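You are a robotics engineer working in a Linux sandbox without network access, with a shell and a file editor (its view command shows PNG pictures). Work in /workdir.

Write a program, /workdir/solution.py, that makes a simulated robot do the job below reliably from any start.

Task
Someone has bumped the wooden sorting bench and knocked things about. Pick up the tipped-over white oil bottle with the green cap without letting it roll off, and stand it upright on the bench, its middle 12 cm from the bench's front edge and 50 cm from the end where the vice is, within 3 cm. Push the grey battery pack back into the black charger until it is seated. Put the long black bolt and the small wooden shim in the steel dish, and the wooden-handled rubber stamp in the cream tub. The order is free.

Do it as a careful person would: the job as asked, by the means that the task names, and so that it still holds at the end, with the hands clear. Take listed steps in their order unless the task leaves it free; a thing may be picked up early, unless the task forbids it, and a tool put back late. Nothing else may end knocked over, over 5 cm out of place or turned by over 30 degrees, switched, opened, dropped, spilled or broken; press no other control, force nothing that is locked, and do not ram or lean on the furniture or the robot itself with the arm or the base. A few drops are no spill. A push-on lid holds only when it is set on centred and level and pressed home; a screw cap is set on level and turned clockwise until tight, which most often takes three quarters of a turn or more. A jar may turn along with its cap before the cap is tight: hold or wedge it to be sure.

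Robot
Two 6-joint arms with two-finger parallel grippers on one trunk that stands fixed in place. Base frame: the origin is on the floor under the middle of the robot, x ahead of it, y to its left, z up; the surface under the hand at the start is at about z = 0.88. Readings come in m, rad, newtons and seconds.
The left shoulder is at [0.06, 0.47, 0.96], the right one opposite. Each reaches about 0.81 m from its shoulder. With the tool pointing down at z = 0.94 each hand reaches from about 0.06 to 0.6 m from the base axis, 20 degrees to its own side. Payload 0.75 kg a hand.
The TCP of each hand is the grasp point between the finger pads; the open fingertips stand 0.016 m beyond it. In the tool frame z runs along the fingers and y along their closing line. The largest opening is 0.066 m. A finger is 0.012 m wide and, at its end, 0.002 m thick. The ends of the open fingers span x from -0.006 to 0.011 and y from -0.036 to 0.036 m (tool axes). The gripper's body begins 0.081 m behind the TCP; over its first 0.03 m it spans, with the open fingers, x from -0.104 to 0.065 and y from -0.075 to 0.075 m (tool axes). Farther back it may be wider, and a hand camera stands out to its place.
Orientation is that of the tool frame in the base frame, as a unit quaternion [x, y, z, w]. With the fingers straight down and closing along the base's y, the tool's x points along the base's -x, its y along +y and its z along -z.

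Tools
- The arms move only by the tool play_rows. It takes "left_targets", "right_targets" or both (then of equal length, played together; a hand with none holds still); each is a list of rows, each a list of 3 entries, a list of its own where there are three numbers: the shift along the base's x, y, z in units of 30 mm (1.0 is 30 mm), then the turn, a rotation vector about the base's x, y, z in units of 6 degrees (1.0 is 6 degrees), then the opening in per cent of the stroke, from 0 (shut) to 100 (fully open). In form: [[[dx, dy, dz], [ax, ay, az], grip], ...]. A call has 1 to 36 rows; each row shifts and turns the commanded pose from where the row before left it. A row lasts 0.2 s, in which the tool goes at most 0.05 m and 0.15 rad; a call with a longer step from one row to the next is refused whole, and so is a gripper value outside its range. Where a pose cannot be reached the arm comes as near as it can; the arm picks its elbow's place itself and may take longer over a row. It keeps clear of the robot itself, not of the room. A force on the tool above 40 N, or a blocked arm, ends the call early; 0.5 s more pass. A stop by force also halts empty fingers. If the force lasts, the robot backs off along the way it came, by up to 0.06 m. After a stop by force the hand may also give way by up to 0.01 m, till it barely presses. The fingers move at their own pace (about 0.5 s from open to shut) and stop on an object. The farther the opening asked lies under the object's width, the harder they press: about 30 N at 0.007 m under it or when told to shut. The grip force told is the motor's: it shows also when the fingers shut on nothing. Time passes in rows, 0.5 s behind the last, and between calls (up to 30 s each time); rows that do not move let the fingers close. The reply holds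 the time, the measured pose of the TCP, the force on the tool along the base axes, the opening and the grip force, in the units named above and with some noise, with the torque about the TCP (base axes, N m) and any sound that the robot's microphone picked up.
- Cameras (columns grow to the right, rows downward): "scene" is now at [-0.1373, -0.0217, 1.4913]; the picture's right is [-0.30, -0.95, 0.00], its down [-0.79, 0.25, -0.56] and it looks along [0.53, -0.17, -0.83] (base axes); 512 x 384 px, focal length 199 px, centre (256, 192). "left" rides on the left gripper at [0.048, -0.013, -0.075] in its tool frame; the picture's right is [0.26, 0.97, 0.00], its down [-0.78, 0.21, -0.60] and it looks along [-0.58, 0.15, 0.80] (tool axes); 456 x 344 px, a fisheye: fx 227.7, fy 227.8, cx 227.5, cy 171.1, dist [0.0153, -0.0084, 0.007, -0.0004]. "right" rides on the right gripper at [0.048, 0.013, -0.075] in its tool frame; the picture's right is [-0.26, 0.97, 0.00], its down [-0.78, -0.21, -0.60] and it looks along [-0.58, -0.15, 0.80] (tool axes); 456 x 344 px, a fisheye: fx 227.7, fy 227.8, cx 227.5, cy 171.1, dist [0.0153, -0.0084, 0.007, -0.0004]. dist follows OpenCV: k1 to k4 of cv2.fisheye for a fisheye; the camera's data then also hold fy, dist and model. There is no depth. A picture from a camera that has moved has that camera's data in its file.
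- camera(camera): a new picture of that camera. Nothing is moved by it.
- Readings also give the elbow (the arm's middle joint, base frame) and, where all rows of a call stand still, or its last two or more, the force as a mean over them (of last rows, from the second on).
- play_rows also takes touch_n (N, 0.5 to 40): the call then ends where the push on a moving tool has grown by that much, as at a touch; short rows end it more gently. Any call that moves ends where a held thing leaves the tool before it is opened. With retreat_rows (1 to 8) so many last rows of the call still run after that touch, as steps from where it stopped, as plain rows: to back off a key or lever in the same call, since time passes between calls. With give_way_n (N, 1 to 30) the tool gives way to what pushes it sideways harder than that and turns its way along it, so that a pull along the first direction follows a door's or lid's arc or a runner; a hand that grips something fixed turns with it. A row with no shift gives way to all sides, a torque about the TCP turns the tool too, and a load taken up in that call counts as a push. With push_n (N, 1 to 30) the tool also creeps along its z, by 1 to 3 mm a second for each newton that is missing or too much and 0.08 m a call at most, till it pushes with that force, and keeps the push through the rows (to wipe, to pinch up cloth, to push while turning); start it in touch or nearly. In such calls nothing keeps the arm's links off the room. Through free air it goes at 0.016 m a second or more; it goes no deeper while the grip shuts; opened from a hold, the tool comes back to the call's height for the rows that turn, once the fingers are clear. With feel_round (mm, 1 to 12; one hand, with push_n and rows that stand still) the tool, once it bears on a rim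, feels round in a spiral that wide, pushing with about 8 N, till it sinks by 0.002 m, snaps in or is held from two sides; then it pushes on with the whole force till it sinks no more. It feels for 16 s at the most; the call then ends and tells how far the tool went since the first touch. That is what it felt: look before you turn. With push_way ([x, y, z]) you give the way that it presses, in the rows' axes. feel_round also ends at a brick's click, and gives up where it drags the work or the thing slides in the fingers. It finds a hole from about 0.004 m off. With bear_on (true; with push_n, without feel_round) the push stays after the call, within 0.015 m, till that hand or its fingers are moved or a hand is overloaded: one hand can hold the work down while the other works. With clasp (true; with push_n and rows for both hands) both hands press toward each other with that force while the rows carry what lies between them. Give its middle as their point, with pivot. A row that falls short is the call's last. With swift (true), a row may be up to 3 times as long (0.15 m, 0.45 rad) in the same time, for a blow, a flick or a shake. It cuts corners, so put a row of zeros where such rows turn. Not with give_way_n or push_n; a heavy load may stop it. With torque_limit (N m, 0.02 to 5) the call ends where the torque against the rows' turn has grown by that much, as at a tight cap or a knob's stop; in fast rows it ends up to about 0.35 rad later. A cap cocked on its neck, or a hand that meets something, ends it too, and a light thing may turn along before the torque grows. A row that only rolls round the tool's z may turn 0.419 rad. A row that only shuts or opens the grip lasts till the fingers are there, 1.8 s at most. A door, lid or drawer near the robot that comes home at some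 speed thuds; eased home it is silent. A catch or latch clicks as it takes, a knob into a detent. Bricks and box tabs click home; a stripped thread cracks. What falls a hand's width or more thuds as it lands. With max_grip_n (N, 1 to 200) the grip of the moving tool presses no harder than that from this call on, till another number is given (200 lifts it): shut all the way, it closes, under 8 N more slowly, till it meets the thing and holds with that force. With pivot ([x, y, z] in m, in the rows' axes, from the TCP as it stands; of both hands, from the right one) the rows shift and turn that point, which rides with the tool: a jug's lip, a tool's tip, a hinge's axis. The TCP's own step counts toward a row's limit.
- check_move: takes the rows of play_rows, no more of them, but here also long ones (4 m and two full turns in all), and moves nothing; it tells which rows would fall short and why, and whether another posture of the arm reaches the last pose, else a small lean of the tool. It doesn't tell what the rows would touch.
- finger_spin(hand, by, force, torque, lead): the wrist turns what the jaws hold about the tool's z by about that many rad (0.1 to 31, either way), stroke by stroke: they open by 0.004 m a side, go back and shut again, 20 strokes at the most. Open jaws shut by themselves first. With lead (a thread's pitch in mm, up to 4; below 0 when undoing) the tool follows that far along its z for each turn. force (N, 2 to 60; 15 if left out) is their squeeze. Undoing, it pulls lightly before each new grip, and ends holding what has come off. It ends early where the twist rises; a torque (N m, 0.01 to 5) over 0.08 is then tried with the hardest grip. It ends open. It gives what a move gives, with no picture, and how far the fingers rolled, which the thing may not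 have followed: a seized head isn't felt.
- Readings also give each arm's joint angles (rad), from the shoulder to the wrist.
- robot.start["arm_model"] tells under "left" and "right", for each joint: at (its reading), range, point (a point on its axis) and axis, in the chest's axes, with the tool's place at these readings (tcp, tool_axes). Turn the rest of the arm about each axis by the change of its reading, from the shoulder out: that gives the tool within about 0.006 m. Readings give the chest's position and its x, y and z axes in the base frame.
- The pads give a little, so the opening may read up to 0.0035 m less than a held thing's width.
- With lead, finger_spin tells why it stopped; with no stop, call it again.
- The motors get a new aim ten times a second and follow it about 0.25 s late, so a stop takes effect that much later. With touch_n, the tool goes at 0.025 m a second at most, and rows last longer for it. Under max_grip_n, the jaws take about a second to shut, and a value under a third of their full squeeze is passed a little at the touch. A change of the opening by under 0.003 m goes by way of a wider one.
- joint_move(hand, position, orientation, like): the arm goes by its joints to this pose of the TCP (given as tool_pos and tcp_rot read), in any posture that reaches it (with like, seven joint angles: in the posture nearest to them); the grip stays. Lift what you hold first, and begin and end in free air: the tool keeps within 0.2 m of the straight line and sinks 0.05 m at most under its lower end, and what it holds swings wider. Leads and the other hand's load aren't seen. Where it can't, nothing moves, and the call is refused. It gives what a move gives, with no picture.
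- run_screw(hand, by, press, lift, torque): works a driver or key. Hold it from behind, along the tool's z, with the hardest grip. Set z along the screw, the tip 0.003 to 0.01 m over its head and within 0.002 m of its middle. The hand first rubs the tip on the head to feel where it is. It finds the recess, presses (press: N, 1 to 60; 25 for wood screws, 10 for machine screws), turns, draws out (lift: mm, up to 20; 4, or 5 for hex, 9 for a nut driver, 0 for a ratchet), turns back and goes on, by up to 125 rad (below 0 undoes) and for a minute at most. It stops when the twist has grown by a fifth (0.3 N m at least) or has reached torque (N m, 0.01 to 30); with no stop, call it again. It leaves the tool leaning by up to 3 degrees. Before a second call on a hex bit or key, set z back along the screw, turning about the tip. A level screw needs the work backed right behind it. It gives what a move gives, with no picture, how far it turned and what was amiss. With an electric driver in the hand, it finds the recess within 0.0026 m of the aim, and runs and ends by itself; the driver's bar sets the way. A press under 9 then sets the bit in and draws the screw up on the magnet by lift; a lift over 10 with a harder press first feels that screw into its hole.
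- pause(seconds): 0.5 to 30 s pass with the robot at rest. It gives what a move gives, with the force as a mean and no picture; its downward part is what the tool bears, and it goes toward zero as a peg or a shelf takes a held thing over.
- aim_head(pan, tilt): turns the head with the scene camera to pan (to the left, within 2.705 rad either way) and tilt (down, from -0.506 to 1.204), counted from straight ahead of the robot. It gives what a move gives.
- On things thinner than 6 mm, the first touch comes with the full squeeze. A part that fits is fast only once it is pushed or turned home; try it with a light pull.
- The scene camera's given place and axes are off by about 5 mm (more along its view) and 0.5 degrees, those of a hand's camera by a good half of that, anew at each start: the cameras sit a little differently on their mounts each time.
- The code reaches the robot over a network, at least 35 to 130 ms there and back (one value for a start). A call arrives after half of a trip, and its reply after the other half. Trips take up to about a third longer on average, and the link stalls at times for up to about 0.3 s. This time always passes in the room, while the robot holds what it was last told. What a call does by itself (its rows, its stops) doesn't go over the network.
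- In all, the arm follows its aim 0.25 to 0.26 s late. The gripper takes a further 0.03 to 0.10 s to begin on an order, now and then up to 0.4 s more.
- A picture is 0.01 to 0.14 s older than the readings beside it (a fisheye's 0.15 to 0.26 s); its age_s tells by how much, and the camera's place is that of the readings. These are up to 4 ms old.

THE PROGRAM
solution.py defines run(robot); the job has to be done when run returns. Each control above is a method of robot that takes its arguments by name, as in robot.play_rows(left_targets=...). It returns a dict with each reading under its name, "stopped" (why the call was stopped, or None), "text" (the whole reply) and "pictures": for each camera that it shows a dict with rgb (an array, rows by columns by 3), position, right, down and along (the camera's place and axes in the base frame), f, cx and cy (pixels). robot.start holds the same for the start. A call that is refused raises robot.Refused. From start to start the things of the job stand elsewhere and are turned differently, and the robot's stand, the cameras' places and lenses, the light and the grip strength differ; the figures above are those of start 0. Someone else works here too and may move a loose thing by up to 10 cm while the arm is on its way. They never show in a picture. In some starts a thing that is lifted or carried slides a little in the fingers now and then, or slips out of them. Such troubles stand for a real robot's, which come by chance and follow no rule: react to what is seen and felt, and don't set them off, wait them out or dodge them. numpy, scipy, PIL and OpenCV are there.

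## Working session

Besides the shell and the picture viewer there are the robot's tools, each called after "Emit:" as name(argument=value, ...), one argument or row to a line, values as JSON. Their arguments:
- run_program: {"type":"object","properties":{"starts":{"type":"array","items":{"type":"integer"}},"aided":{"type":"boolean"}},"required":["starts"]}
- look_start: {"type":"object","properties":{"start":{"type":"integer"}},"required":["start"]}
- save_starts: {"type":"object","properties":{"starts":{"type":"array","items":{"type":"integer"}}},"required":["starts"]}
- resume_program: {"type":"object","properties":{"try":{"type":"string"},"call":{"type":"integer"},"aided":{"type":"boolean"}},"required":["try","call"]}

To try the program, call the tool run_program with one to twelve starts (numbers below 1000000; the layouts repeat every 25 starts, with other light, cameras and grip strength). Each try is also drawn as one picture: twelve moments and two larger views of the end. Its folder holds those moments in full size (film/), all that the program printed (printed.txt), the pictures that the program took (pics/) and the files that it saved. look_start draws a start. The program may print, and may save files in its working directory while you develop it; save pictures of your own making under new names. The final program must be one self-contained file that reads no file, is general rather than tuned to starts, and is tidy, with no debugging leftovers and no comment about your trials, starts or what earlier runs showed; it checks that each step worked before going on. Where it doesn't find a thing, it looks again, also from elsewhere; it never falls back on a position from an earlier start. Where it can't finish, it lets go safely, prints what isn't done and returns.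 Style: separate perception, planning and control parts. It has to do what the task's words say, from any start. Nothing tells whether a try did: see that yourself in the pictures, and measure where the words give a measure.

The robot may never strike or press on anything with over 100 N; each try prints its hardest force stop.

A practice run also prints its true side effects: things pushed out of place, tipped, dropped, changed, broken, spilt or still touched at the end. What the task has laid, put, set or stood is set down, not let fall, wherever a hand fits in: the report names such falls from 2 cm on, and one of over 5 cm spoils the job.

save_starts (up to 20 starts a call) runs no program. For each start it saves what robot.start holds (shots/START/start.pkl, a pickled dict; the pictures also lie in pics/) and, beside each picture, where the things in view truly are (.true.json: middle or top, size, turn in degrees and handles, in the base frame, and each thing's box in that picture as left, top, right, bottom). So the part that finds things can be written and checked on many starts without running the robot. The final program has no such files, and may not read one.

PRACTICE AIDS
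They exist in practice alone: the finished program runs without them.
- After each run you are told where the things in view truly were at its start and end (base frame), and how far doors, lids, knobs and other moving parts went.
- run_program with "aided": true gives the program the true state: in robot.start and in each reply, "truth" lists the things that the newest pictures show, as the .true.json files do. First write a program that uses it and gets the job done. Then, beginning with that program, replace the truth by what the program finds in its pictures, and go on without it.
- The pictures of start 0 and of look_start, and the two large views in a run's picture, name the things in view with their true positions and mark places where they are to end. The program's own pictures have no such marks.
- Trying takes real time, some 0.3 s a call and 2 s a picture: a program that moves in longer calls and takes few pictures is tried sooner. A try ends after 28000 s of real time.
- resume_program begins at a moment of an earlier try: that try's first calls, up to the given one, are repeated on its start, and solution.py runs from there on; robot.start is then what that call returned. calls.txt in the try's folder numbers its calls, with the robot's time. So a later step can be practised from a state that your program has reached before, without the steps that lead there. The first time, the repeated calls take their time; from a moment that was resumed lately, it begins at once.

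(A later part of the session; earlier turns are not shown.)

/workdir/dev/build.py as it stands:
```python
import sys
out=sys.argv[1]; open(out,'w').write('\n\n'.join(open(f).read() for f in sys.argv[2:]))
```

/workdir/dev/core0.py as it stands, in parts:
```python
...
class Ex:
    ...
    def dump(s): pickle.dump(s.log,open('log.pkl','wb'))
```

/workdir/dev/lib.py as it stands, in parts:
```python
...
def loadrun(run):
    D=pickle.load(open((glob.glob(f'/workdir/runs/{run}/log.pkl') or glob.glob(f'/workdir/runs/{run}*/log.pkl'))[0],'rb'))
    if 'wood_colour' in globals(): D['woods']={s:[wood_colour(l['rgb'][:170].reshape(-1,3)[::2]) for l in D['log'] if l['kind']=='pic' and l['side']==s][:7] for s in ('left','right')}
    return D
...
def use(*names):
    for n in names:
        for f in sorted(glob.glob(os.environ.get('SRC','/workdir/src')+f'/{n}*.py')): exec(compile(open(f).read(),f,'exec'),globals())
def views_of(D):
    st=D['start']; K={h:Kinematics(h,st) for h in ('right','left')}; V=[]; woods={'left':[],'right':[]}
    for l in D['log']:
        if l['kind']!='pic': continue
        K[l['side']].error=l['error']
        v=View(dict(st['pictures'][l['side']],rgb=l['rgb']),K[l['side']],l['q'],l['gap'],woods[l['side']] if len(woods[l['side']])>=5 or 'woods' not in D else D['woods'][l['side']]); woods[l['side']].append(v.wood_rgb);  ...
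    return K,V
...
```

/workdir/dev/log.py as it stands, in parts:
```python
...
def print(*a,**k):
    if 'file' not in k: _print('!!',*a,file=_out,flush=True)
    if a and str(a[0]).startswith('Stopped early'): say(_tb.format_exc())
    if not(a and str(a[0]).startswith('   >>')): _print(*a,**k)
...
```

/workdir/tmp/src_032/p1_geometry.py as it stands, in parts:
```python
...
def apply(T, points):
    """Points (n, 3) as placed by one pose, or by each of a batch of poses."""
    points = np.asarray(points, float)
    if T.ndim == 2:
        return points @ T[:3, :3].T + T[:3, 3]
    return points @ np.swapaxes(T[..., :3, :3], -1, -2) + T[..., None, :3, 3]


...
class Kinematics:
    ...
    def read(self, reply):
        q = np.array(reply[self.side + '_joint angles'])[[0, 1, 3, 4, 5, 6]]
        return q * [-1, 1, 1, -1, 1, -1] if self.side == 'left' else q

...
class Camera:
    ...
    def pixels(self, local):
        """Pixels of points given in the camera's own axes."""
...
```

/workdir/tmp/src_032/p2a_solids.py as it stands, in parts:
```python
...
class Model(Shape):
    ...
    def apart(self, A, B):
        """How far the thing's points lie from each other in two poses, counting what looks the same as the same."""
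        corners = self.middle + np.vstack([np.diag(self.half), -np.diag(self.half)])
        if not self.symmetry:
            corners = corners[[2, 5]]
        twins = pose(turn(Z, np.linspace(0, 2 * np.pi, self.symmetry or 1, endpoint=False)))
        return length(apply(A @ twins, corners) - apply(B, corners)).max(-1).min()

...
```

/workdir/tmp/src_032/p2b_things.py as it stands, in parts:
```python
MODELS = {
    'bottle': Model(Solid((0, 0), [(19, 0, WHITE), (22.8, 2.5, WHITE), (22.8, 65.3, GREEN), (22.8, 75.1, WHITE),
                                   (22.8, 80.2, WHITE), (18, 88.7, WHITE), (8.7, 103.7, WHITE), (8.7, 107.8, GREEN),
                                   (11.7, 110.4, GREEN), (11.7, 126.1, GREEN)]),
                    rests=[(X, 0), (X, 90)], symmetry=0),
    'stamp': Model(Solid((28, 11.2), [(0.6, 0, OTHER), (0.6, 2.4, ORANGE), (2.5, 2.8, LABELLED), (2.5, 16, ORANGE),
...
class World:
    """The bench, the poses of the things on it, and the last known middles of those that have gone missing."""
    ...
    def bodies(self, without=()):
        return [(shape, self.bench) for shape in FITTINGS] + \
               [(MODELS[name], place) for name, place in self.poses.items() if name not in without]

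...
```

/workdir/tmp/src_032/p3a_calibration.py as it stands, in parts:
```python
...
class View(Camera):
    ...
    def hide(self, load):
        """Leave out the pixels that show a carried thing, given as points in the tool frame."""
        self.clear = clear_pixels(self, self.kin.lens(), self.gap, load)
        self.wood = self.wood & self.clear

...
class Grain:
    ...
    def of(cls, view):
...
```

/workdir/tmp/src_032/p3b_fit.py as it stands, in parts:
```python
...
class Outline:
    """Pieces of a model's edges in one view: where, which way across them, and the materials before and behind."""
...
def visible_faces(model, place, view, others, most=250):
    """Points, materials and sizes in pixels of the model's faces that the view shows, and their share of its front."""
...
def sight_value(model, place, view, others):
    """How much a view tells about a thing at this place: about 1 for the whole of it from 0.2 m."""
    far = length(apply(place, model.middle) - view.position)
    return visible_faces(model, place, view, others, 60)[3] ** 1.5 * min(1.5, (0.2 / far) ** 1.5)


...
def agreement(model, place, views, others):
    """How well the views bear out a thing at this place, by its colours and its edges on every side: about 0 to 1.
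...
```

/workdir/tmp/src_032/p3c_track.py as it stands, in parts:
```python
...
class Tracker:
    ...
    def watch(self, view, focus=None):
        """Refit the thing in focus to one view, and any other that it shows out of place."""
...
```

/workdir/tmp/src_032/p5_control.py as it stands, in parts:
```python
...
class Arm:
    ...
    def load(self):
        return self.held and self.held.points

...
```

```bash
cd /workdir; cat src/p6_job.py | sed -n 330,600p
```

```text
        self.rise(arm, 0.022)
        self.look(arm)

    def roll(self, arm, goals, place):
        """Take the held thing to one of its goals without lifting it off the bench, and let go."""
        try:
            held = arm.held
            path = arm.posture(goals.tools(held, arm.tool @ held.place, place))
            if arm.kin.freedom(path).min() < -0.08 or \
                    self.world.room(arm.kin, path, arm.gap).min() < -Gripper.BODY_MARGIN:
                raise Setback(f'there is no room to roll the {held.name}')
            arm.follow(path[:-1], 0.006, contact=True)
            arm.set_opening(held.width + RELEASE_MARGIN / 2)
            arm.follow(path[-1:], 0.006, contact=True)
        finally:
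            self.release(arm, HOVER)

    def carry(self, arm, make_goals, target):
        """Bring the held thing over the best of its goals as the pictures now show them; returns goals and pose."""
        near, target_shown = None, target is None
        for _ in range(10):
            self.check_hold(arm)
            self.seek()
            if target and target not in self.world.poses:
                raise Setback(f'the {target} is not found')
            goals = make_goals(self.world)
            plan = plan_release(self.world, arm.kin, arm.held, goals, near=near)
            if plan is None:
                raise Setback(f'there is no way to put the {arm.held.name} there')
            near = arm.kin.joints(plan.goal @ inverse(arm.held.place))
            above = raised(arm.kin, near, goals.rise, goals.way(plan.goal))
            off = difference(arm.kin.tool(above), arm.tool)
            if length(off[:3]) < 0.008 and length(off[3:]) < 0.08:
                return goals, plan.goal
            self.travel(arm, above)
            known = self.world.poses.get(target)
            self.look(arm, target)
            if not target_shown and self.world.poses.get(target, 0) is known:
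                self.look_at(arm, target, 1, target)
            target_shown = True
        raise Setback('the hand does not come to rest over the place')

    def release(self, arm, height, way=UP):
        self.check_hold(arm)
        held, arm.held = arm.held, None
        self.tracker.note(held.name, arm.tool @ held.place)
        arm.set_opening(max(held.width, arm.gap) + RELEASE_MARGIN)
        if abs(arm.tool[Z, Y]) > 0.6:  # one finger is under the thing
            self.rise(arm, 0.04, -arm.tool[:3, Z])
        self.rise(arm, max(height, HOVER), way)

    def set_down(self, arm, make_goals, target=None):
        for _ in range(3):
            goals, place = self.carry(arm, make_goals, target)
            held, goal, way = arm.held, place @ inverse(arm.held.place), goals.way(place)
            self.descend(arm, goal, 4 * MM, way)
            if not target:
                self.look(arm)
            if MODELS[held.name].apart(held.place, arm.held.place) < 4 * MM:
                break
            self.rise(arm, goals.rise, way)
        else:
            raise Setback(f'the {held.name} keeps shifting in the fingers')
        arm.settle(shifted(goal, 3 * MM * UP), tolerance=2 * MM)
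        arm.step_to(shifted(goal, -MM * UP), contact=True)
        self.release(arm, goals.rise, way)
        if not target:
            self.tracker.note(held.name, place)

    def enter_socket(self, arm, charger, seat):
        """Try the held thing's foot on the socket, each time at the likeliest place left, until it goes in.

        Returns the tool's pose for the seat, or None if something has gone out of place and has to be sought first.
        """
        offsets = disc(7 * MM, 0.5 * MM)
        chances = np.exp(-length(offsets) / (2 * MM))
        for misses in range(6):
            self.look(arm, charger)
            self.check_hold(arm)
            if set(self.world.lost) - self.sought:
                return None
            if misses and arm.held.doubtful:
                raise Setback(f'the {arm.held.name} does not sit in the fingers as it should')
            if apply(inverse(arm.held.place), Gripper.PAD)[Z] > 2 * MODELS[arm.held.name].half[Z] + MM:
                raise Setback(f'the {arm.held.name} has slid to the fingertips')
            socket, foot = self.world.poses[charger] @ seat, arm.held.place[:3, 3]

            def over(height):
                spot = offsets[np.argmax(chances)] + (SOCKET_DEPTH + height) * UP
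                return socket @ pose(p=spot) @ inverse(arm.held.place)

            arm.settle(over(4 * MM), foot, 0.7 * MM)
            arm.step_to(over(-2 * MM), foot, contact=True)
            touched = apply(inverse(socket) @ arm.tool, foot)
            for depth in (7 * MM, 12 * MM):
                arm.step_to(over(-depth), foot, contact=True)
            landed = apply(inverse(socket) @ arm.tool, foot)
            if landed[Z] < SOCKET_DEPTH - 6 * MM:
                return socket @ pose(p=landed * [1, 1, 0]) @ inverse(arm.held.place)
            arm.follow([arm.posture(over(7 * MM))], 0.005)
            for tried in (touched, landed):
                chances *= 1 - 0.55 * np.exp(-(length(offsets - tried * [1, 1, 0]) / (1.4 * MM)) ** 2)
        raise Setback('the socket is not felt where it is seen')

    def push_home(self, arm, goal, way):
        """Push on past a goal, harder each time, until something snaps; returns whether it did."""
        snaps = arm.snaps
        for beyond in (-7, 4, 12, 20, 30):
            arm.follow([arm.posture(shifted(goal, -beyond * MM * way))], 0.006, contact=True)
            if beyond > 0 and arm.snaps > snaps:
                break
        arm.relax()
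        return arm.snaps > snaps

    def seat(self, arm, make_goals, charger):
        """Put the held thing into the socket and let go; returns whether it was heard to snap in."""
        pushes = 0
        for _ in range(5):
            goals, place = self.carry(arm, make_goals, charger)
            way = goals.way(place)
            self.descend(arm, place @ inverse(arm.held.place), SOCKET_DEPTH + 7 * MM, way)
            goal = self.enter_socket(arm, charger, inverse(self.world.poses[charger]) @ place)
            snapped = goal is not None and self.push_home(arm, goal, way)
            pushes += goal is not None
            if not snapped and pushes == 3:
                self.look(arm)
            height = max((arm.tool @ arm.held.place - place)[:3, 3] @ way, 0)
            if snapped or pushes == 3 and height < 3 * MM and not arm.held.doubtful:
                self.release(arm, HOVER, way)
                return snapped
            self.rise(arm, max(goals.rise - height, 0.01), way)
        raise Setback(f'the {arm.held.name} does not snap in')

    # Choosing and doing the tasks

    def plan(self, task):
        """The best way to do a task, and whether it only leads to a spot from which to take the thing up again."""
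        goals = task.goals(self.world)
        if not len(goals.costs):
            return None, False
        direct = plan_transfer(self.world, self.kinematics, task.name, goals)
        if direct and direct.cost < GOOD_PLAN or not task.MAY_RELAY:
            return direct, False
        bound = direct.cost - 2 if direct else np.inf
        relay = plan_relay(self.world, self.kinematics, task.name, goals, bound, self.rng)
        return relay or direct, relay is not None

    def choose(self, tasks):
        """The first task with a good plan, or else the one with the best."""
        best = None, None, None
        for task in tasks:
            plan, relay = self.plan(task)
            if plan and (best[1] is None or plan.cost < best[1].cost):
                best = task, plan, relay
            if plan and (plan.cost < GOOD_PLAN or tight_only(self.world, plan)):
                return task, plan, relay
        return best

    def attempt(self, task, plan, relay):
        arm = self.employ(plan.kin.side)
        if task.target and not relay:
            self.inspect(arm, task.target, task.LOOKS_AT_TARGET)
        self.inspect(arm, task.name)
        if task.done(self.world):
            return
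        plan, relay = self.plan(task)
        if plan is None:
            raise Setback('no grasp leads there')
        arm = self.employ(plan.kin.side)
        if relay:
            self.pick(arm, plan)
            self.set_down(arm, lambda world: goals_near(world, task.name, plan.goal))
        else:
            task.perform(self, arm, plan)
            if task.name in self.world.poses:
                self.inspect(arm, task.name)

    def lift_clear(self, arm):
        low = BENCH_Z + 0.11 - arm.tool[Z, 3]
        if low > 0.01:
            self.rise(arm, min(low, HOVER), UP if arm.held else way_out(arm.tool))

    def put_aside(self, arm):
        """Set what is held on a free spot; failing that, lower it onto what lies below and let go."""
        name, here = arm.held.name, arm.tool[:3, 3]
        try:
            self.set_down(arm, lambda world: goals_free(world, name, here, 2))
        except Setback:
            self.check_hold(arm)
            if arm.held:
                path = raised(arm.kin, arm.q, np.arange(0, -0.3, -3 * MM))
                free = self.world.room(arm.kin, np.nan_to_num(path), arm.gap, arm.load) > 0
                arm.follow(path[:max(np.argmin(free & (arm.kin.freedom(path) > -0.08)), 1)], contact=True)
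                self.release(arm, HOVER)

    def free_hands(self):
        """Lift the hands clear and put down what they hold."""
        for arm in self.arms.values():
            for _ in range(3):
                try:
                    self.check_hold(arm)
                    if arm.held and self.world.holder(arm.held.name, arm.tool @ arm.held.place) == 'charger':
                        self.release(arm, HOVER)  # it may have latched
                    self.lift_clear(arm)
                    if arm.held:
                        self.put_aside(arm)
                    break
                except Setback as setback:
                    print(f'While freeing the {arm.side} hand: {setback}.')

    def step(self, agenda):
        """Find what is missing and make one attempt at a task; returns whether there was one to make."""
        if any(arm.held for arm in self.arms.values()):
            raise Setback('a hand is not free yet')
        self.seek()
        agenda.revise(self.tracker)
        left = [task for task in agenda.tasks if task.ready(self.world) and not task.done(self.world)]
        task, plan, relay = self.choose([task for task in left if task.tries < self.MOST_TRIES])
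        if task:
            task.tries += 1
            self.attempt(task, plan, relay)
        return task is not None

    def doubt(self, agenda):
        """Take the things of the tasks that are left to be missing, so that they are sought and measured again."""
        left = [task for task in agenda.tasks if not task.complete(self.world) and task.tries < self.MOST_TRIES]
        for name in {name for task in left for name in (task.name, task.target) if name}:
            known = name in self.world.poses
            self.tracker.lose(name, self.world.middle(name) if known else apply(self.world.bench, BENCH_MIDDLE))
        return bool(left)

    def work(self, agenda):
        self.survey(agenda.things())
        last_looks = 2
        for _ in range(self.MOST_STEPS):
            try:
                if not self.step(agenda):
                    if not (last_looks and self.doubt(agenda)):
                        return
                    last_looks -= 1
            except Setback as setback:
                print(f'Starting the step afresh: {setback}.')
                self.free_hands()

    def withdraw(self):
        self.free_hands()
        for arm in self.arms.values():
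            try:
                self.park(arm)
            except Setback as setback:
                print(f'The {arm.side} hand stays where it is: {setback}.')


def run(robot):
    worker, agenda = Worker(robot), Agenda()
    try:
        worker.work(agenda)
    except Exception as trouble:
        print(f'Stopped early: {trouble!r}.')
    worker.withdraw()
    for task in agenda.tasks:
        if not (worker.world and task.complete(worker.world)):
            print(f'Not done: {task.text}.')
```

```bash
cd /workdir; cat dev/log.py; cat dev/lib.py; cat dev/mk.sh; cat dev/sum.py; ls runs | tail -40
```

```text
import pickle as _pickle, time as _time, traceback as _tb
LOG=[]; VIEWS=[]; TRUTH={}; _out=open('trace.txt','w'); _T0=_time.time(); CALLS=[0]
def say(*a):
    print(*a,file=_out,flush=True)
class _Robot:
    def __init__(s,r): s._r=r; s.t=0
    def __getattr__(s,k):
        f=getattr(s._r,k)
        if k in('start','Refused'): return f
        def g(**kw):
            r=f(**kw); CALLS[0]+=1; s.t=r.get('t',s.t)
            if 'truth' in r and k=='camera': TRUTH.update({t['name']:t for t in r['truth']}); s.truth=r['truth']
            extra=[l for l in r['text'].split('\n') if l and not any(l.startswith(p) for p in('t:','left_','right_','chest','head','left j','right j'))] if k!='camera' else []
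            extra=[e[:60] for e in extra if not e.startswith(('stops so far','stopped in'))]
            if r.get('stopped') or extra: say('   <%d %s> %s | %s'%(CALLS[0],k,r.get('stopped'),extra))
            return r
        return g
def _wrap():
    f0=Arm.follow; p0=Arm.picture
    def follow(self,path,*a,**k):
        b=dict(kind='follow',side=self.side,q0=self.q.copy(),aim0=self.aim.copy(),path=np.atleast_2d(path).copy(),k=k,held=self.held and self.held.name)
        try: return f0(self,path,*a,**k)
        finally:
            b.update(q=self.q.copy(),aim=self.aim.copy(),call=CALLS[0],reply={k:v for k,v in self.reply.items() if k not in('pictures','text','arm_model','truth')}); LOG.append(b)
    def picture(self):
        v=p0(self); VIEWS.append(v); LOG.append(dict(kind='pic',side=self.side,q=v.q.copy(),gap=v.gap,rgb=v.rgb,t=self.reply['t'],call=CALLS[0],truth=getattr(self.robot,'truth',None),held0=self.held and (self.held.name,self.held.place,self.held.width))); return v
    Arm.follow=follow; Arm.picture=picture
    def traced(cls,name,show=None):
        f=getattr(cls,name)
        def g(self,*a,**k):
            say('[%d t=%.0f] %s'%(CALLS[0],RB.t,name),*[x for x in a if isinstance(x,str)],*[x.side for x in a if isinstance(x,Arm)])
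            r=f(self,*a,**k)
            if show: show(self,r,*a)
            return r
        setattr(cls,name,g)
    for n in('survey','inspect','grip','roll','carry','release','free_hands','seat','put_aside','push_home'): traced(Worker,n)
    st0=Arm.step_to
    def step_to(self,goal,point=Gripper.PAD,contact=False):
        st0(self,goal,point,contact); w=WORKER.world
        if contact and self.held and point is not Gripper.PAD and 'charger' in w.poses: say('   probe',((apply(inverse(w.poses['charger'])@self.tool,point)-SEAT)*1e3).round(1))
    Arm.step_to=step_to
    def plan(self,r,task):
        p,relay=r
        if p:
            a=self.world.poses[task.name]@inverse(p.held.place); b=p.goal@inverse(p.held.place)
            say('   plan',task.name,p.kin.side,'RELAY'*relay,'cost %.1f tilt %.0f %.0f q2 %.2f %.2f open %.0f'%(p.cost,np.degrees(np.arccos(-a[2,2])),np.degrees(np.arccos(-b[2,2])),p.kin.joints(a)[2],p.kin.joints(b)[2],p.opening*1e3))
        else: say('   plan',task.name,'NONE')
    traced(Worker,'plan',plan)
    l0=Worker.look
    def look(self,arm,focus=None):
        before=dict(self.world.poses); h=arm.held; v=l0(self,arm,focus); L=[l for l in LOG if l['kind']=='pic'][-1]
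        L.update(poses=dict(self.world.poses),focus=focus,held=arm.held and (arm.held.name,arm.held.place,arm.held.width))
        s='   look #%d corr %s'%(len(VIEWS)-1,(arm.correction*1e3).round(1))
        for n,p in before.items():
            if n not in self.world.poses: s+=' LOST '+n
            elif self.world.poses[n] is not p: s+=' %s %.1f (%.2f)'%(n,MODELS[n].apart(p,self.world.poses[n])*1e3,agreement(MODELS[n],self.world.poses[n],[v],self.world.bodies([n])))
            elif n==focus: s+=' %s unchanged'%n
        say(s); return v
    Worker.look=look
    h0=fit_held
    def fh(held,view,others):
        r=h0(held,view,others); m=pose(p=MODELS[held.name].middle); say('   held',held.name,'score %.2f'%agreement(MODELS[held.name],view.tool@r.place,[view],others),'' if r.place is held.place else ('SLID',(difference(r.place@m,held.place@m)*1e3).round(1).tolist()),'gap %.1f'%(view.gap*1e3)); return r
    globals()['fit_held']=fh
    c0=Tracker.confirm
    def confirm(self,name,views):
        p=self.world.poses[name]; c0(self,name,views); w=self.world
        say('   confirm',name,'LOST' if name in w.lost else '%.1f mm score %.2f'%(MODELS[name].apart(p,w.poses[name])*1e3,agreement(MODELS[name],w.poses[name],views,w.bodies([name]))))
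    Tracker.confirm=confirm
    s0=Tracker.search
    def search(self,views,around=None):
        lost=list(self.world.lost); s0(self,views,around); w=self.world
        say('   search',len(views),around is None,{n:None if n in w.lost else (w.middle(n).round(3).tolist(),round(agreement(MODELS[n],w.poses[n],best_views(MODELS[n],w.poses[n],views,w.bodies([n]),7),w.bodies([n])),2)) for n in lost})
    Tracker.search=search
    w0=Worker.__init__
    def init(self,robot): w0(self,robot); globals()['WORKER']=self
    Worker.__init__=init
np.set_printoptions(suppress=True,linewidth=200)
_wrap(); _run=run; _print=print
def print(*a,**k):
    if 'file' not in k: _print('!!',*a,file=_out,flush=True)
    if a and str(a[0]).startswith('Stopped early'): say(_tb.format_exc())
    if not(a and str(a[0]).startswith('   >>')): _print(*a,**k)
def run(robot):
    global RB
    RB=_Robot(robot)
    try: _run(RB)
    except BaseException: say(_tb.format_exc()); raise
    finally:
        for l,v in zip([l for l in LOG if l['kind']=='pic'],VIEWS): l['pose']=v.pose; l['error']=v.kin.error
        say('calls',CALLS[0],'pics',len(VIEWS),'real %.0f'%(_time.time()-_T0),'t',RB.t)
        _pickle.dump(dict(start=robot.start,log=LOG,TT=TRUTH,bench=WORKER.world and WORKER.world.bench,poses=WORKER.world and WORKER.world.poses),open('log.pkl','wb'))
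import sys,pickle,time,glob,os
os.chdir('/workdir')
import numpy as np, cv2
np.set_printoptions(precision=2,suppress=True,linewidth=220)
def loadrun(run):
    D=pickle.load(open((glob.glob(f'/workdir/runs/{run}/log.pkl') or glob.glob(f'/workdir/runs/{run}*/log.pkl'))[0],'rb'))
    if 'wood_colour' in globals(): D['woods']={s:[wood_colour(l['rgb'][:170].reshape(-1,3)[::2]) for l in D['log'] if l['kind']=='pic' and l['side']==s][:7] for s in ('left','right')}
    return D
def sheet(ims,path,cols=4,s=1.0,labels=None):
    ims=[cv2.resize(np.ascontiguousarray(im[...,::-1]),None,fx=s,fy=s,interpolation=cv2.INTER_CUBIC if s>1 else cv2.INTER_AREA) for im in ims]
    for i,im in enumerate(ims): cv2.putText(im,str(labels[i] if labels else i),(3,14),0,.5,(0,0,255),1)
    while len(ims)%cols: ims.append(ims[0]*0)
    cv2.imwrite(path,np.vstack([np.hstack(ims[i:i+cols]) for i in range(0,len(ims),cols)]))
def use(*names):
    for n in names:
        for f in sorted(glob.glob(os.environ.get('SRC','/workdir/src')+f'/{n}*.py')): exec(compile(open(f).read(),f,'exec'),globals())
def views_of(D):
    st=D['start']; K={h:Kinematics(h,st) for h in ('right','left')}; V=[]; woods={'left':[],'right':[]}
    for l in D['log']:
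        if l['kind']!='pic': continue
        K[l['side']].error=l['error']
        v=View(dict(st['pictures'][l['side']],rgb=l['rgb']),K[l['side']],l['q'],l['gap'],woods[l['side']] if len(woods[l['side']])>=5 or 'woods' not in D else D['woods'][l['side']]); woods[l['side']].append(v.wood_rgb); v.pose=l['pose']; v.log=l; V.append(v)
    return K,V
def wire(im,v,T,s,col=(0,255,0),k=1):
    lo,hi=s.middle-s.half,s.middle+s.half; C=np.c_[tuple(grid(*zip(lo,hi)))]
    for a in range(8):
        for b in range(a):
            if bin(a^b).count('1')==1:
                P=apply(T,np.linspace(C[a],C[b],30)); P=P[v.local(P)[:,2]>0.02]
                if len(P)>1: cv2.polylines(im,[((v.project(P)+.5)*k).astype(np.int32)],False,col,1,cv2.LINE_AA)

def crop(v,model,T,others=(),size=300,draw=True,pad=1.15):
    c=apply(T,model.middle); r=length(model.half)/length(c-v.position)*v.focal[0]*pad; k=size/2/r; u=v.project(c)
    M=np.array([[k,0,size/2-k*u[0]],[0,k,size/2-k*u[1]]]); im=cv2.warpAffine(np.clip(255*(v.levelled/255)**.7,0,255).astype(np.uint8),M,(size,size),flags=cv2.INTER_CUBIC)
    if draw:
        o=Outline.of(model,T,v,list(others))
        for p,m in zip(v.project(o.points)@M[:,:2].T+M[:,2],o.materials): cv2.circle(im,tuple((p*16).astype(int)),14,(255,0,0) if m[1]==OTHER else (255,255,0),-1,cv2.LINE_AA,4)
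    return im
#!/bin/sh
cd /workdir; python3 dev/build.py solution.py src/p* "$@" && python3 -c "import ast;ast.parse(open('solution.py').read())" && wc -l solution.py
exec(open('/workdir/dev/lib.py').read()); use('p0','p1')
for d in sorted(glob.glob(f'runs/{sys.argv[1]}_start*'),key=lambda d:int(d.split('start')[1])):
    try: D=pickle.load(open(d+'/log.pkl','rb'))
    except Exception as e: print(d,'no log'); continue
    T=D['TT']; s=d[5:]+' '
    if T:
        def rel(a,b): return turn(Z,-np.radians(T[b]['yaw']))@(np.array(T[a]['centre'])-T[b]['centre'])*1e3
        for a,b in (('roller bolt','steel parts dish'),('wooden shim','steel parts dish'),('rubber stamp','empty plastic tub'),('spare battery pack','battery charger')):
            s+='%s %s t%d | '%(a.split()[1][:4],rel(a,b).round().astype(int),T[a]['tilt'])
        b=T['silicone oil bottle']; c=T['side bench top']; c=c.get('top',c.get('centre')); s+='bottle %s t%d'%(((np.array(b['centre'])-c-[-.188,.37,0])*1e3).round().astype(int),b['tilt'])
    print(s,open(d+'/trace.txt').read().split('\n')[-2])
027_start3002
027_start3003
027_start3004
027_start3005
027_start3006
027_start3007
028_start3003
028_start3004
028_start3005
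028_start3006
029_start300
029_start301
029_start302
029_start303
029_start305
029_start306
030_start304
030_start308
030_start309
030_start315
030_start319
030_start320
030_start330
030_start331
031_start400
031_start401
031_start402
031_start403
031_start404
031_start405
031_start406
031_start407
032_start405
032_start408
032_start409
032_start410
032_start411
032_start412
032_start413
032_start414
```

```bash
cd /workdir; cat > dev/t_watch.py <<'E'
exec(open('/workdir/dev/lib.py').read()); use('p0','p1','p2','p3')
NAMES={'dish':'steel parts dish','tub':'empty plastic tub','charger':'battery charger'}
rows=[]
for d in sorted(glob.glob('runs/03[012]_start*')):
    D=loadrun(d[5:]); K,V=views_of(D); prev=None
    for i,v in enumerate(V):
        L=v.log
        if 'poses' not in L: continue
        f=L['focus']
        if prev is not None and f in prev and f in L['poses']:
            w=World(D['bench']); w.poses=dict(prev); m=MODELS[f]
            if L['held']:
                n,pl,wd=L['held']; v.hide(apply(pl,MODELS[n].hull))
            oth=w.bodies([f]); a,b=prev[f],L['poses'][f]
            pts,mat,size,share=visible_faces(m,a,v,oth,60)
            sv=sight_value(m,a,v,oth); step=m.apart(a,b)*1e3
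            o=Outline.of(m,b,v,oth)
            rows.append((d[5:],i,f,L['held'] and L['held'][0],share,sv,step,o.pixels.sum(),agreement(m,b,[v],oth),agreement(m,a,[v],oth)))
        prev=L['poses']
pickle.dump(rows,open('tmp/watch.pkl','wb'))
for f in ('tub','dish','charger','bolt','shim','stamp','battery','bottle'):
    r=[x for x in rows if x[2]==f]
    if not r: continue
    sh=np.array([x[4] for x in r]); st=np.array([x[6] for x in r])
    print(f,len(r),'share pct',np.percentile(sh,[0,10,25,50,75,100]).round(2),'step pct',np.percentile(st,[50,75,90,100]).round(1))
    for x in r:
        if x[6]>3.5: print('    ',x[0],x[1],x[3],'share %.2f sv %.2f step %.1f px %.0f new %.2f old %.2f'%x[4:])
E
grep -n "def hide" -A14 src/p3a_calibration.py; grep -n "def load" -A6 src/p5_control.py; time python3 dev/t_watch.py
```

```text
131:    def hide(self, load):
132-        """Leave out the pixels that show a carried thing, given as points in the tool frame."""
133-        self.clear = clear_pixels(self, self.kin.lens(), self.gap, load)
134-        self.wood = self.wood & self.clear
135-
136-    def colours(self, pixels):
137-        return sample(self.entries, pixels, cv2.INTER_NEAREST).astype(np.int32)
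138-
139-    def likeness(self, pixels, materials):
140-        """How much the picture looks like the given materials at the given pixels, from 0 to 1."""
141-        return PALETTE.table[materials, self.colours(pixels)] / np.float32(255)
142-
143-
144-class Grain:
145-    """The wood grain of the bench top, seen from above at 1 mm a cell, and where it is known."""
43:    def load(self):
44-        return self.held and self.held.points
45-
46-    def posture(self, goal):
47-        return self.kin.joints(nudged(goal, -self.correction), LONGEST_REACH)
48-
49-    def _aim_for(self, q, lead):
tub 34 share pct [0.02 0.04 0.08 0.15 0.26 0.38] step pct [ 0.8  1.4  3.5 10.7]
     030_start308 69 stamp share 0.23 sv 0.11 step 6.0 px 77 new 0.75 old 0.53
     031_start403 47 stamp share 0.13 sv 0.06 step 3.8 px 162 new 0.86 old 0.00
     032_start413 47 stamp share 0.08 sv 0.03 step 10.7 px 105 new 0.53 old 0.32
     032_start413 48 stamp share 0.07 sv 0.02 step 7.9 px 93 new 0.69 old 0.63
dish 47 share pct [0.23 0.27 0.39 0.55 0.66 0.97] step pct [0.8 1.4 2.  3.6]
     032_start414 27 bolt share 0.55 sv 0.61 step 3.6 px 180 new 0.79 old 0.79
charger 62 share pct [0.16 0.22 0.35 0.42 0.7  1.  ] step pct [0.8 1.1 1.7 3.5]
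bolt 64 share pct [0.9 1.  1.  1.  1.  1. ] step pct [0.3 0.4 1.2 2.8]
shim 56 share pct [0.49 0.52 0.61 1.   1.   1.  ] step pct [0.7 1.  1.3 2.4]
stamp 72 share pct [0.31 0.5  0.99 1.   1.   1.  ] step pct [0.8 1.4 2.  3.9]
     031_start405 101 None share 1.00 sv 1.25 step 3.9 px 295 new 0.78 old 0.67
battery 74 share pct [0.59 0.87 0.99 1.   1.   1.  ] step pct [0.5 0.8 1.6 2.7]
bottle 58 share pct [0.51 1.   1.   1.   1.   1.  ] step pct [0.4 0.6 0.7 0.9]
real	3m11.162s
user	2m54.023s
sys	0m2.294s
```

```bash
cd /workdir; python3 - <<'E'
import pickle,numpy as np
rows=pickle.load(open('tmp/watch.pkl','rb'))
for f in ('charger','dish'):
    print(f,np.sort([x[5] for x in rows if x[2]==f])[:10].round(2))
for x in rows:
    if x[2]=='tub': print(x[0],x[1],x[3],'share %.2f sv %.2f step %.1f px %.0f new %.2f old %.2f'%x[4:])
E
sed -n 1,116p src/p2b_things.py
```

```text
charger [0.1  0.1  0.12 0.14 0.14 0.16 0.16 0.16 0.16 0.16]
dish [0.15 0.16 0.17 0.19 0.19 0.21 0.21 0.24 0.25 0.31]
030_start304 58 stamp share 0.38 sv 0.22 step 0.6 px 335 new 0.78 old 0.73
030_start308 69 stamp share 0.23 sv 0.11 step 6.0 px 77 new 0.75 old 0.53
030_start309 58 stamp share 0.08 sv 0.03 step 0.0 px 144 new 0.00 old 0.00
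030_start309 59 stamp share 0.20 sv 0.11 step 0.7 px 175 new 0.79 old 0.81
030_start309 60 stamp share 0.11 sv 0.05 step 2.4 px 161 new 0.66 old 0.00
030_start315 85 stamp share 0.27 sv 0.16 step 1.4 px 265 new 0.80 old 0.75
030_start319 78 stamp share 0.14 sv 0.05 step 1.4 px 100 new 0.75 old 0.69
030_start320 97 stamp share 0.26 sv 0.17 step 1.0 px 169 new 0.70 old 0.66
030_start330 70 stamp share 0.33 sv 0.22 step 2.9 px 210 new 0.56 old 0.43
030_start331 80 stamp share 0.37 sv 0.22 step 0.7 px 363 new 0.77 old 0.76
031_start400 47 stamp share 0.22 sv 0.12 step 1.2 px 188 new 0.56 old 0.55
031_start401 47 stamp share 0.23 sv 0.14 step 2.6 px 133 new 0.62 old 0.59
031_start402 47 stamp share 0.03 sv 0.01 step 0.0 px 40 new 0.00 old 0.00
031_start402 48 stamp share 0.08 sv 0.02 step 0.0 px 131 new 0.61 old 0.61
031_start402 49 stamp share 0.02 sv 0.00 step 0.0 px 40 new 0.00 old 0.00
031_start403 47 stamp share 0.13 sv 0.06 step 3.8 px 162 new 0.86 old 0.00
031_start404 53 stamp share 0.37 sv 0.24 step 1.2 px 339 new 0.69 old 0.59
031_start405 113 stamp share 0.25 sv 0.12 step 0.8 px 366 new 0.73 old 0.72
031_start406 61 stamp share 0.17 sv 0.07 step 0.9 px 417 new 0.80 old 0.75
031_start407 47 stamp share 0.14 sv 0.05 step 0.8 px 261 new 0.00 old 0.00
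032_start405 63 stamp share 0.35 sv 0.23 step 1.3 px 310 new 0.62 old 0.62
032_start408 47 stamp share 0.07 sv 0.02 step 0.7 px 244 new 0.58 old 0.00
032_start409 47 stamp share 0.17 sv 0.07 step 2.3 px 173 new 0.48 old 0.44
032_start410 47 stamp share 0.06 sv 0.02 step 0.0 px 189 new 0.00 old 0.00
032_start410 48 stamp share 0.36 sv 0.13 step 1.4 px 275 new 0.76 old 0.73
032_start410 49 stamp share 0.06 sv 0.02 step 0.0 px 174 new 0.00 old 0.00
032_start411 47 stamp share 0.34 sv 0.19 step 0.5 px 374 new 0.81 old 0.81
032_start412 47 stamp share 0.03 sv 0.01 step 0.0 px 95 new 0.00 old 0.00
032_start412 48 stamp share 0.08 sv 0.02 step 0.0 px 136 new 0.00 old 0.00
032_start412 49 stamp share 0.03 sv 0.01 step 0.0 px 90 new 0.00 old 0.00
032_start413 47 stamp share 0.08 sv 0.03 step 10.7 px 105 new 0.53 old 0.32
032_start413 48 stamp share 0.07 sv 0.02 step 7.9 px 93 new 0.69 old 0.63
032_start413 49 stamp share 0.10 sv 0.04 step 0.5 px 63 new 0.77 old 0.66
032_start414 53 stamp share 0.35 sv 0.20 step 0.4 px 331 new 0.71 old 0.68
MODELS = {
    'bottle': Model(Solid((0, 0), [(19, 0, WHITE), (22.8, 2.5, WHITE), (22.8, 65.3, GREEN), (22.8, 75.1, WHITE),
                                   (22.8, 80.2, WHITE), (18, 88.7, WHITE), (8.7, 103.7, WHITE), (8.7, 107.8, GREEN),
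                                   (11.7, 110.4, GREEN), (11.7, 126.1, GREEN)]),
                    rests=[(X, 0), (X, 90)], symmetry=0),
    'stamp': Model(Solid((28, 11.2), [(0.6, 0, OTHER), (0.6, 2.4, ORANGE), (2.5, 2.8, LABELLED), (2.5, 16, ORANGE),
                                      (1, 17.5, ORANGE)], underside=RED),
                   Solid((0, 0), [(8.6, 17, ORANGE), (7.6, 27, ORANGE), (7.5, 37, ORANGE), (12.4, 49, ORANGE),
                                  (15.6, 58, ORANGE), (15.4, 65, ORANGE), (11.2, 72, ORANGE), (5, 75.8, ORANGE)]),
                   rests=[(X, 0), (X, 88), (Y, 108)], symmetry=2),
    'shim': Model(Solid((58.4, 5.4), [(0.5, 0, OLIVE), (0.5, 19.6, OLIVE)]), rests=[(X, 0), (X, 90)], symmetry=2),
    'bolt': Model(Solid((0, 0), [(6, 0, BLACK), (6, 4.4, BLACK), (2.7, 4.4, BLACK), (2.7, 59.4, BLACK)]),
                  rests=[(X, 93.4)], symmetry=0),
    'battery': Model(Solid((10.9, 9.5), [(2.8, 0, CASING), (2.8, 24, CASING)]),
                     Solid((6.9, 4.3), [(11.8, 23.8, CASING), (15.9, 29.4, CASING), (17.9, 38.6, GREY),
                                        (18.6, 45, GREY), (17.6, 50.1, GREY), (14, 52.2, GLOSSY)]),
                     rests=[(X, 0), (X, 180), (X, 90), (Y, 90)], symmetry=2),
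    'charger': Model(Solid((32.8, 56), [(5.5, 0, SLATE), (6.5, 42.5, SLATE), (2.3, 47.2, SLATE)]),
                     marks=[patch((28.2, 12.1), (0, -40.3), 47.2, SLATE, BLUE),
                            patch((16, 14.1), (0, 20), 47.2, SLATE, BLACK)],
                     rests=[(X, 0), (Y, 91), (Y, -91)], wobble=0.08),
    'tub': Model(Solid((22.4, 27.4), [(15.7, 0, CREAM), (18.8, 5.9, CREAM), (18.8, 58.5, CREAM), (17.3, 58.5, CREAM),
                                      (15, 4, CREAM)]), symmetry=2),
    'dish': Model(Solid((0, 0), [(60, 0, OTHER), (66, 8, OTHER), (72.5, 38, OTHER), (74.5, 40.5, STEEL),
                                 (70.5, 40.5, STEEL), (66, 20, STEEL), (61, 14, STEEL)]), symmetry=0, faint=1.25),
}

# The battery's foot in the charger's frame when it is seated, and how deep the socket is.
SEAT, SOCKET_DEPTH = np.array([0, 20, 20.2]) * MM, 27 * MM
# The things that hold others, and how high their floors are.
FLOORS = {'dish': 14 * MM, 'tub': 4 * MM, 'charger': SEAT[Z]}
MODELS['loaded charger'] = Model(*MODELS['charger'].solids, *[solid.moved(SEAT) for solid in MODELS['battery'].solids],
                                 marks=MODELS['charger'].marks[:1], rests=[(X, 0), (Y, 91), (Y, -91)], wobble=0.08)

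# What is built on the bench, in mm in the bench frame: x inward from the front edge, y along it from the vice's end.
FITTINGS = [Shape(block(*bounds)) for bounds in [
    ((-10, 138), (-210, -50), (0, 25)),  # foot of the vice
    ((-90, 108), (-200, -60), (-40, 125)),  # vice
    ((452, 620), (-415, 0), (0, 320)),  # drawer cabinet
    ((515, 620), (-1500, -490), (0, 110)),  # cable trunking
    ((480, 520), (-625, -575), (15, 90)),  # the charger's plug
    ((208, 432), (-940, -760), (0, 20)),  # scale
    ((20, 175), (-1090, -965), (0, 20)),  # ink pad
    ((60, 620), (-1500, -1085), (0, 200)),  # motor test rig
    ((610, 680), (-1500, 400), (0, 700)),  # wall
]]


class World:
    """The bench, the poses of the things on it, and the last known middles of those that have gone missing."""

    def __init__(self, bench):
        self.bench = bench
        self.poses, self.lost = {}, {}

    def bodies(self, without=()):
        return [(shape, self.bench) for shape in FITTINGS] + \
               [(MODELS[name], place) for name, place in self.poses.items() if name not in without]

    def changed(self, name, place):
        """A copy in which a thing lies elsewhere, or is gone if place is None."""
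        world = World(self.bench)
        world.poses = {other: known for other, known in {**self.poses, name: place}.items() if known is not None}
        return world

    def middle(self, name):
        return apply(self.poses[name], MODELS[name].middle)

    def holder(self, name, place):
        """The holder within whose outline the middle or the foot of a thing lies at this place, or None."""
        for holder in FLOORS:
            if holder in self.poses and name not in FLOORS:
                points = apply(inverse(self.poses[holder]) @ place, [MODELS[name].middle, np.zeros(3)])
                walls = MODELS[holder].walls
                if (points @ walls[:, :3].T + walls[:, 3]).max(1).min() < -2 * MM:
                    return holder
        return None

    def distance(self, points, without=(), within=0.035):
        """From each point to the nearest body; FAR where that is not within the given range."""
        flat = np.ascontiguousarray(points.reshape(-1, 3).T, np.float32)
        nearest = np.full(flat.shape[1], FAR, np.float32)
        for shape, place in self.bodies(without):
            middle, half = apply(place, shape.middle), np.abs(place[:3, :3]) @ shape.half + within
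            near = np.flatnonzero(flat[Z] < middle[Z] + half[Z])
            for axis in (Y, X):
                near = near[np.abs(flat[axis, near] - middle[axis]) < half[axis]]
            if len(near):
                nearest[near] = np.minimum(nearest[near], shape.distance(apply(inverse(place), flat[:, near].T)))
        return nearest.reshape(points.shape[:-1])

    def clearance(self, poses, points, without=()):
        """The least free space round a thing's points in each of many poses."""
        flat, points = poses.reshape(-1, 4, 4), thinned(points, 8 * MM)
        parts = [self.distance(apply(part, points), without).min(-1)
                 for part in np.array_split(flat, len(flat) // 300 + 1)]
        return np.concatenate(parts).reshape(poses.shape[:-2])

    def room(self, kin, q, gap, load=None, floor=0.0, stride=1):
        """The least free space round the arm in each posture.

        load is a carried thing's points in the tool frame. The bench counts as lying floor higher than it does
        for the fingers and the load, and at its true height for the rest. A stride makes the test rough and quick.
        """
        q = np.atleast_2d(q)
        if len(q) > 200:
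            return np.concatenate([self.room(kin, part, gap, load, floor, stride)
                                   for part in np.array_split(q, len(q) // 200 + 1)])
        points, extra = Gripper.points(kin, gap)
        if load is not None:
            points, extra = np.vstack([points, load]), np.r_[extra, np.zeros(len(load))]
        points, extra = apply(kin.tool(q), points[::stride]), extra[::stride]
        above = points[..., Z] - BENCH_Z - np.where(extra > 0, max(floor, 0), floor)
        hand = (np.minimum(self.distance(points), above) - extra).min(1)
        centres, radii = kin.spine(q)
        return np.minimum(hand, (self.distance(centres, within=FAR) - radii).min(1))
```

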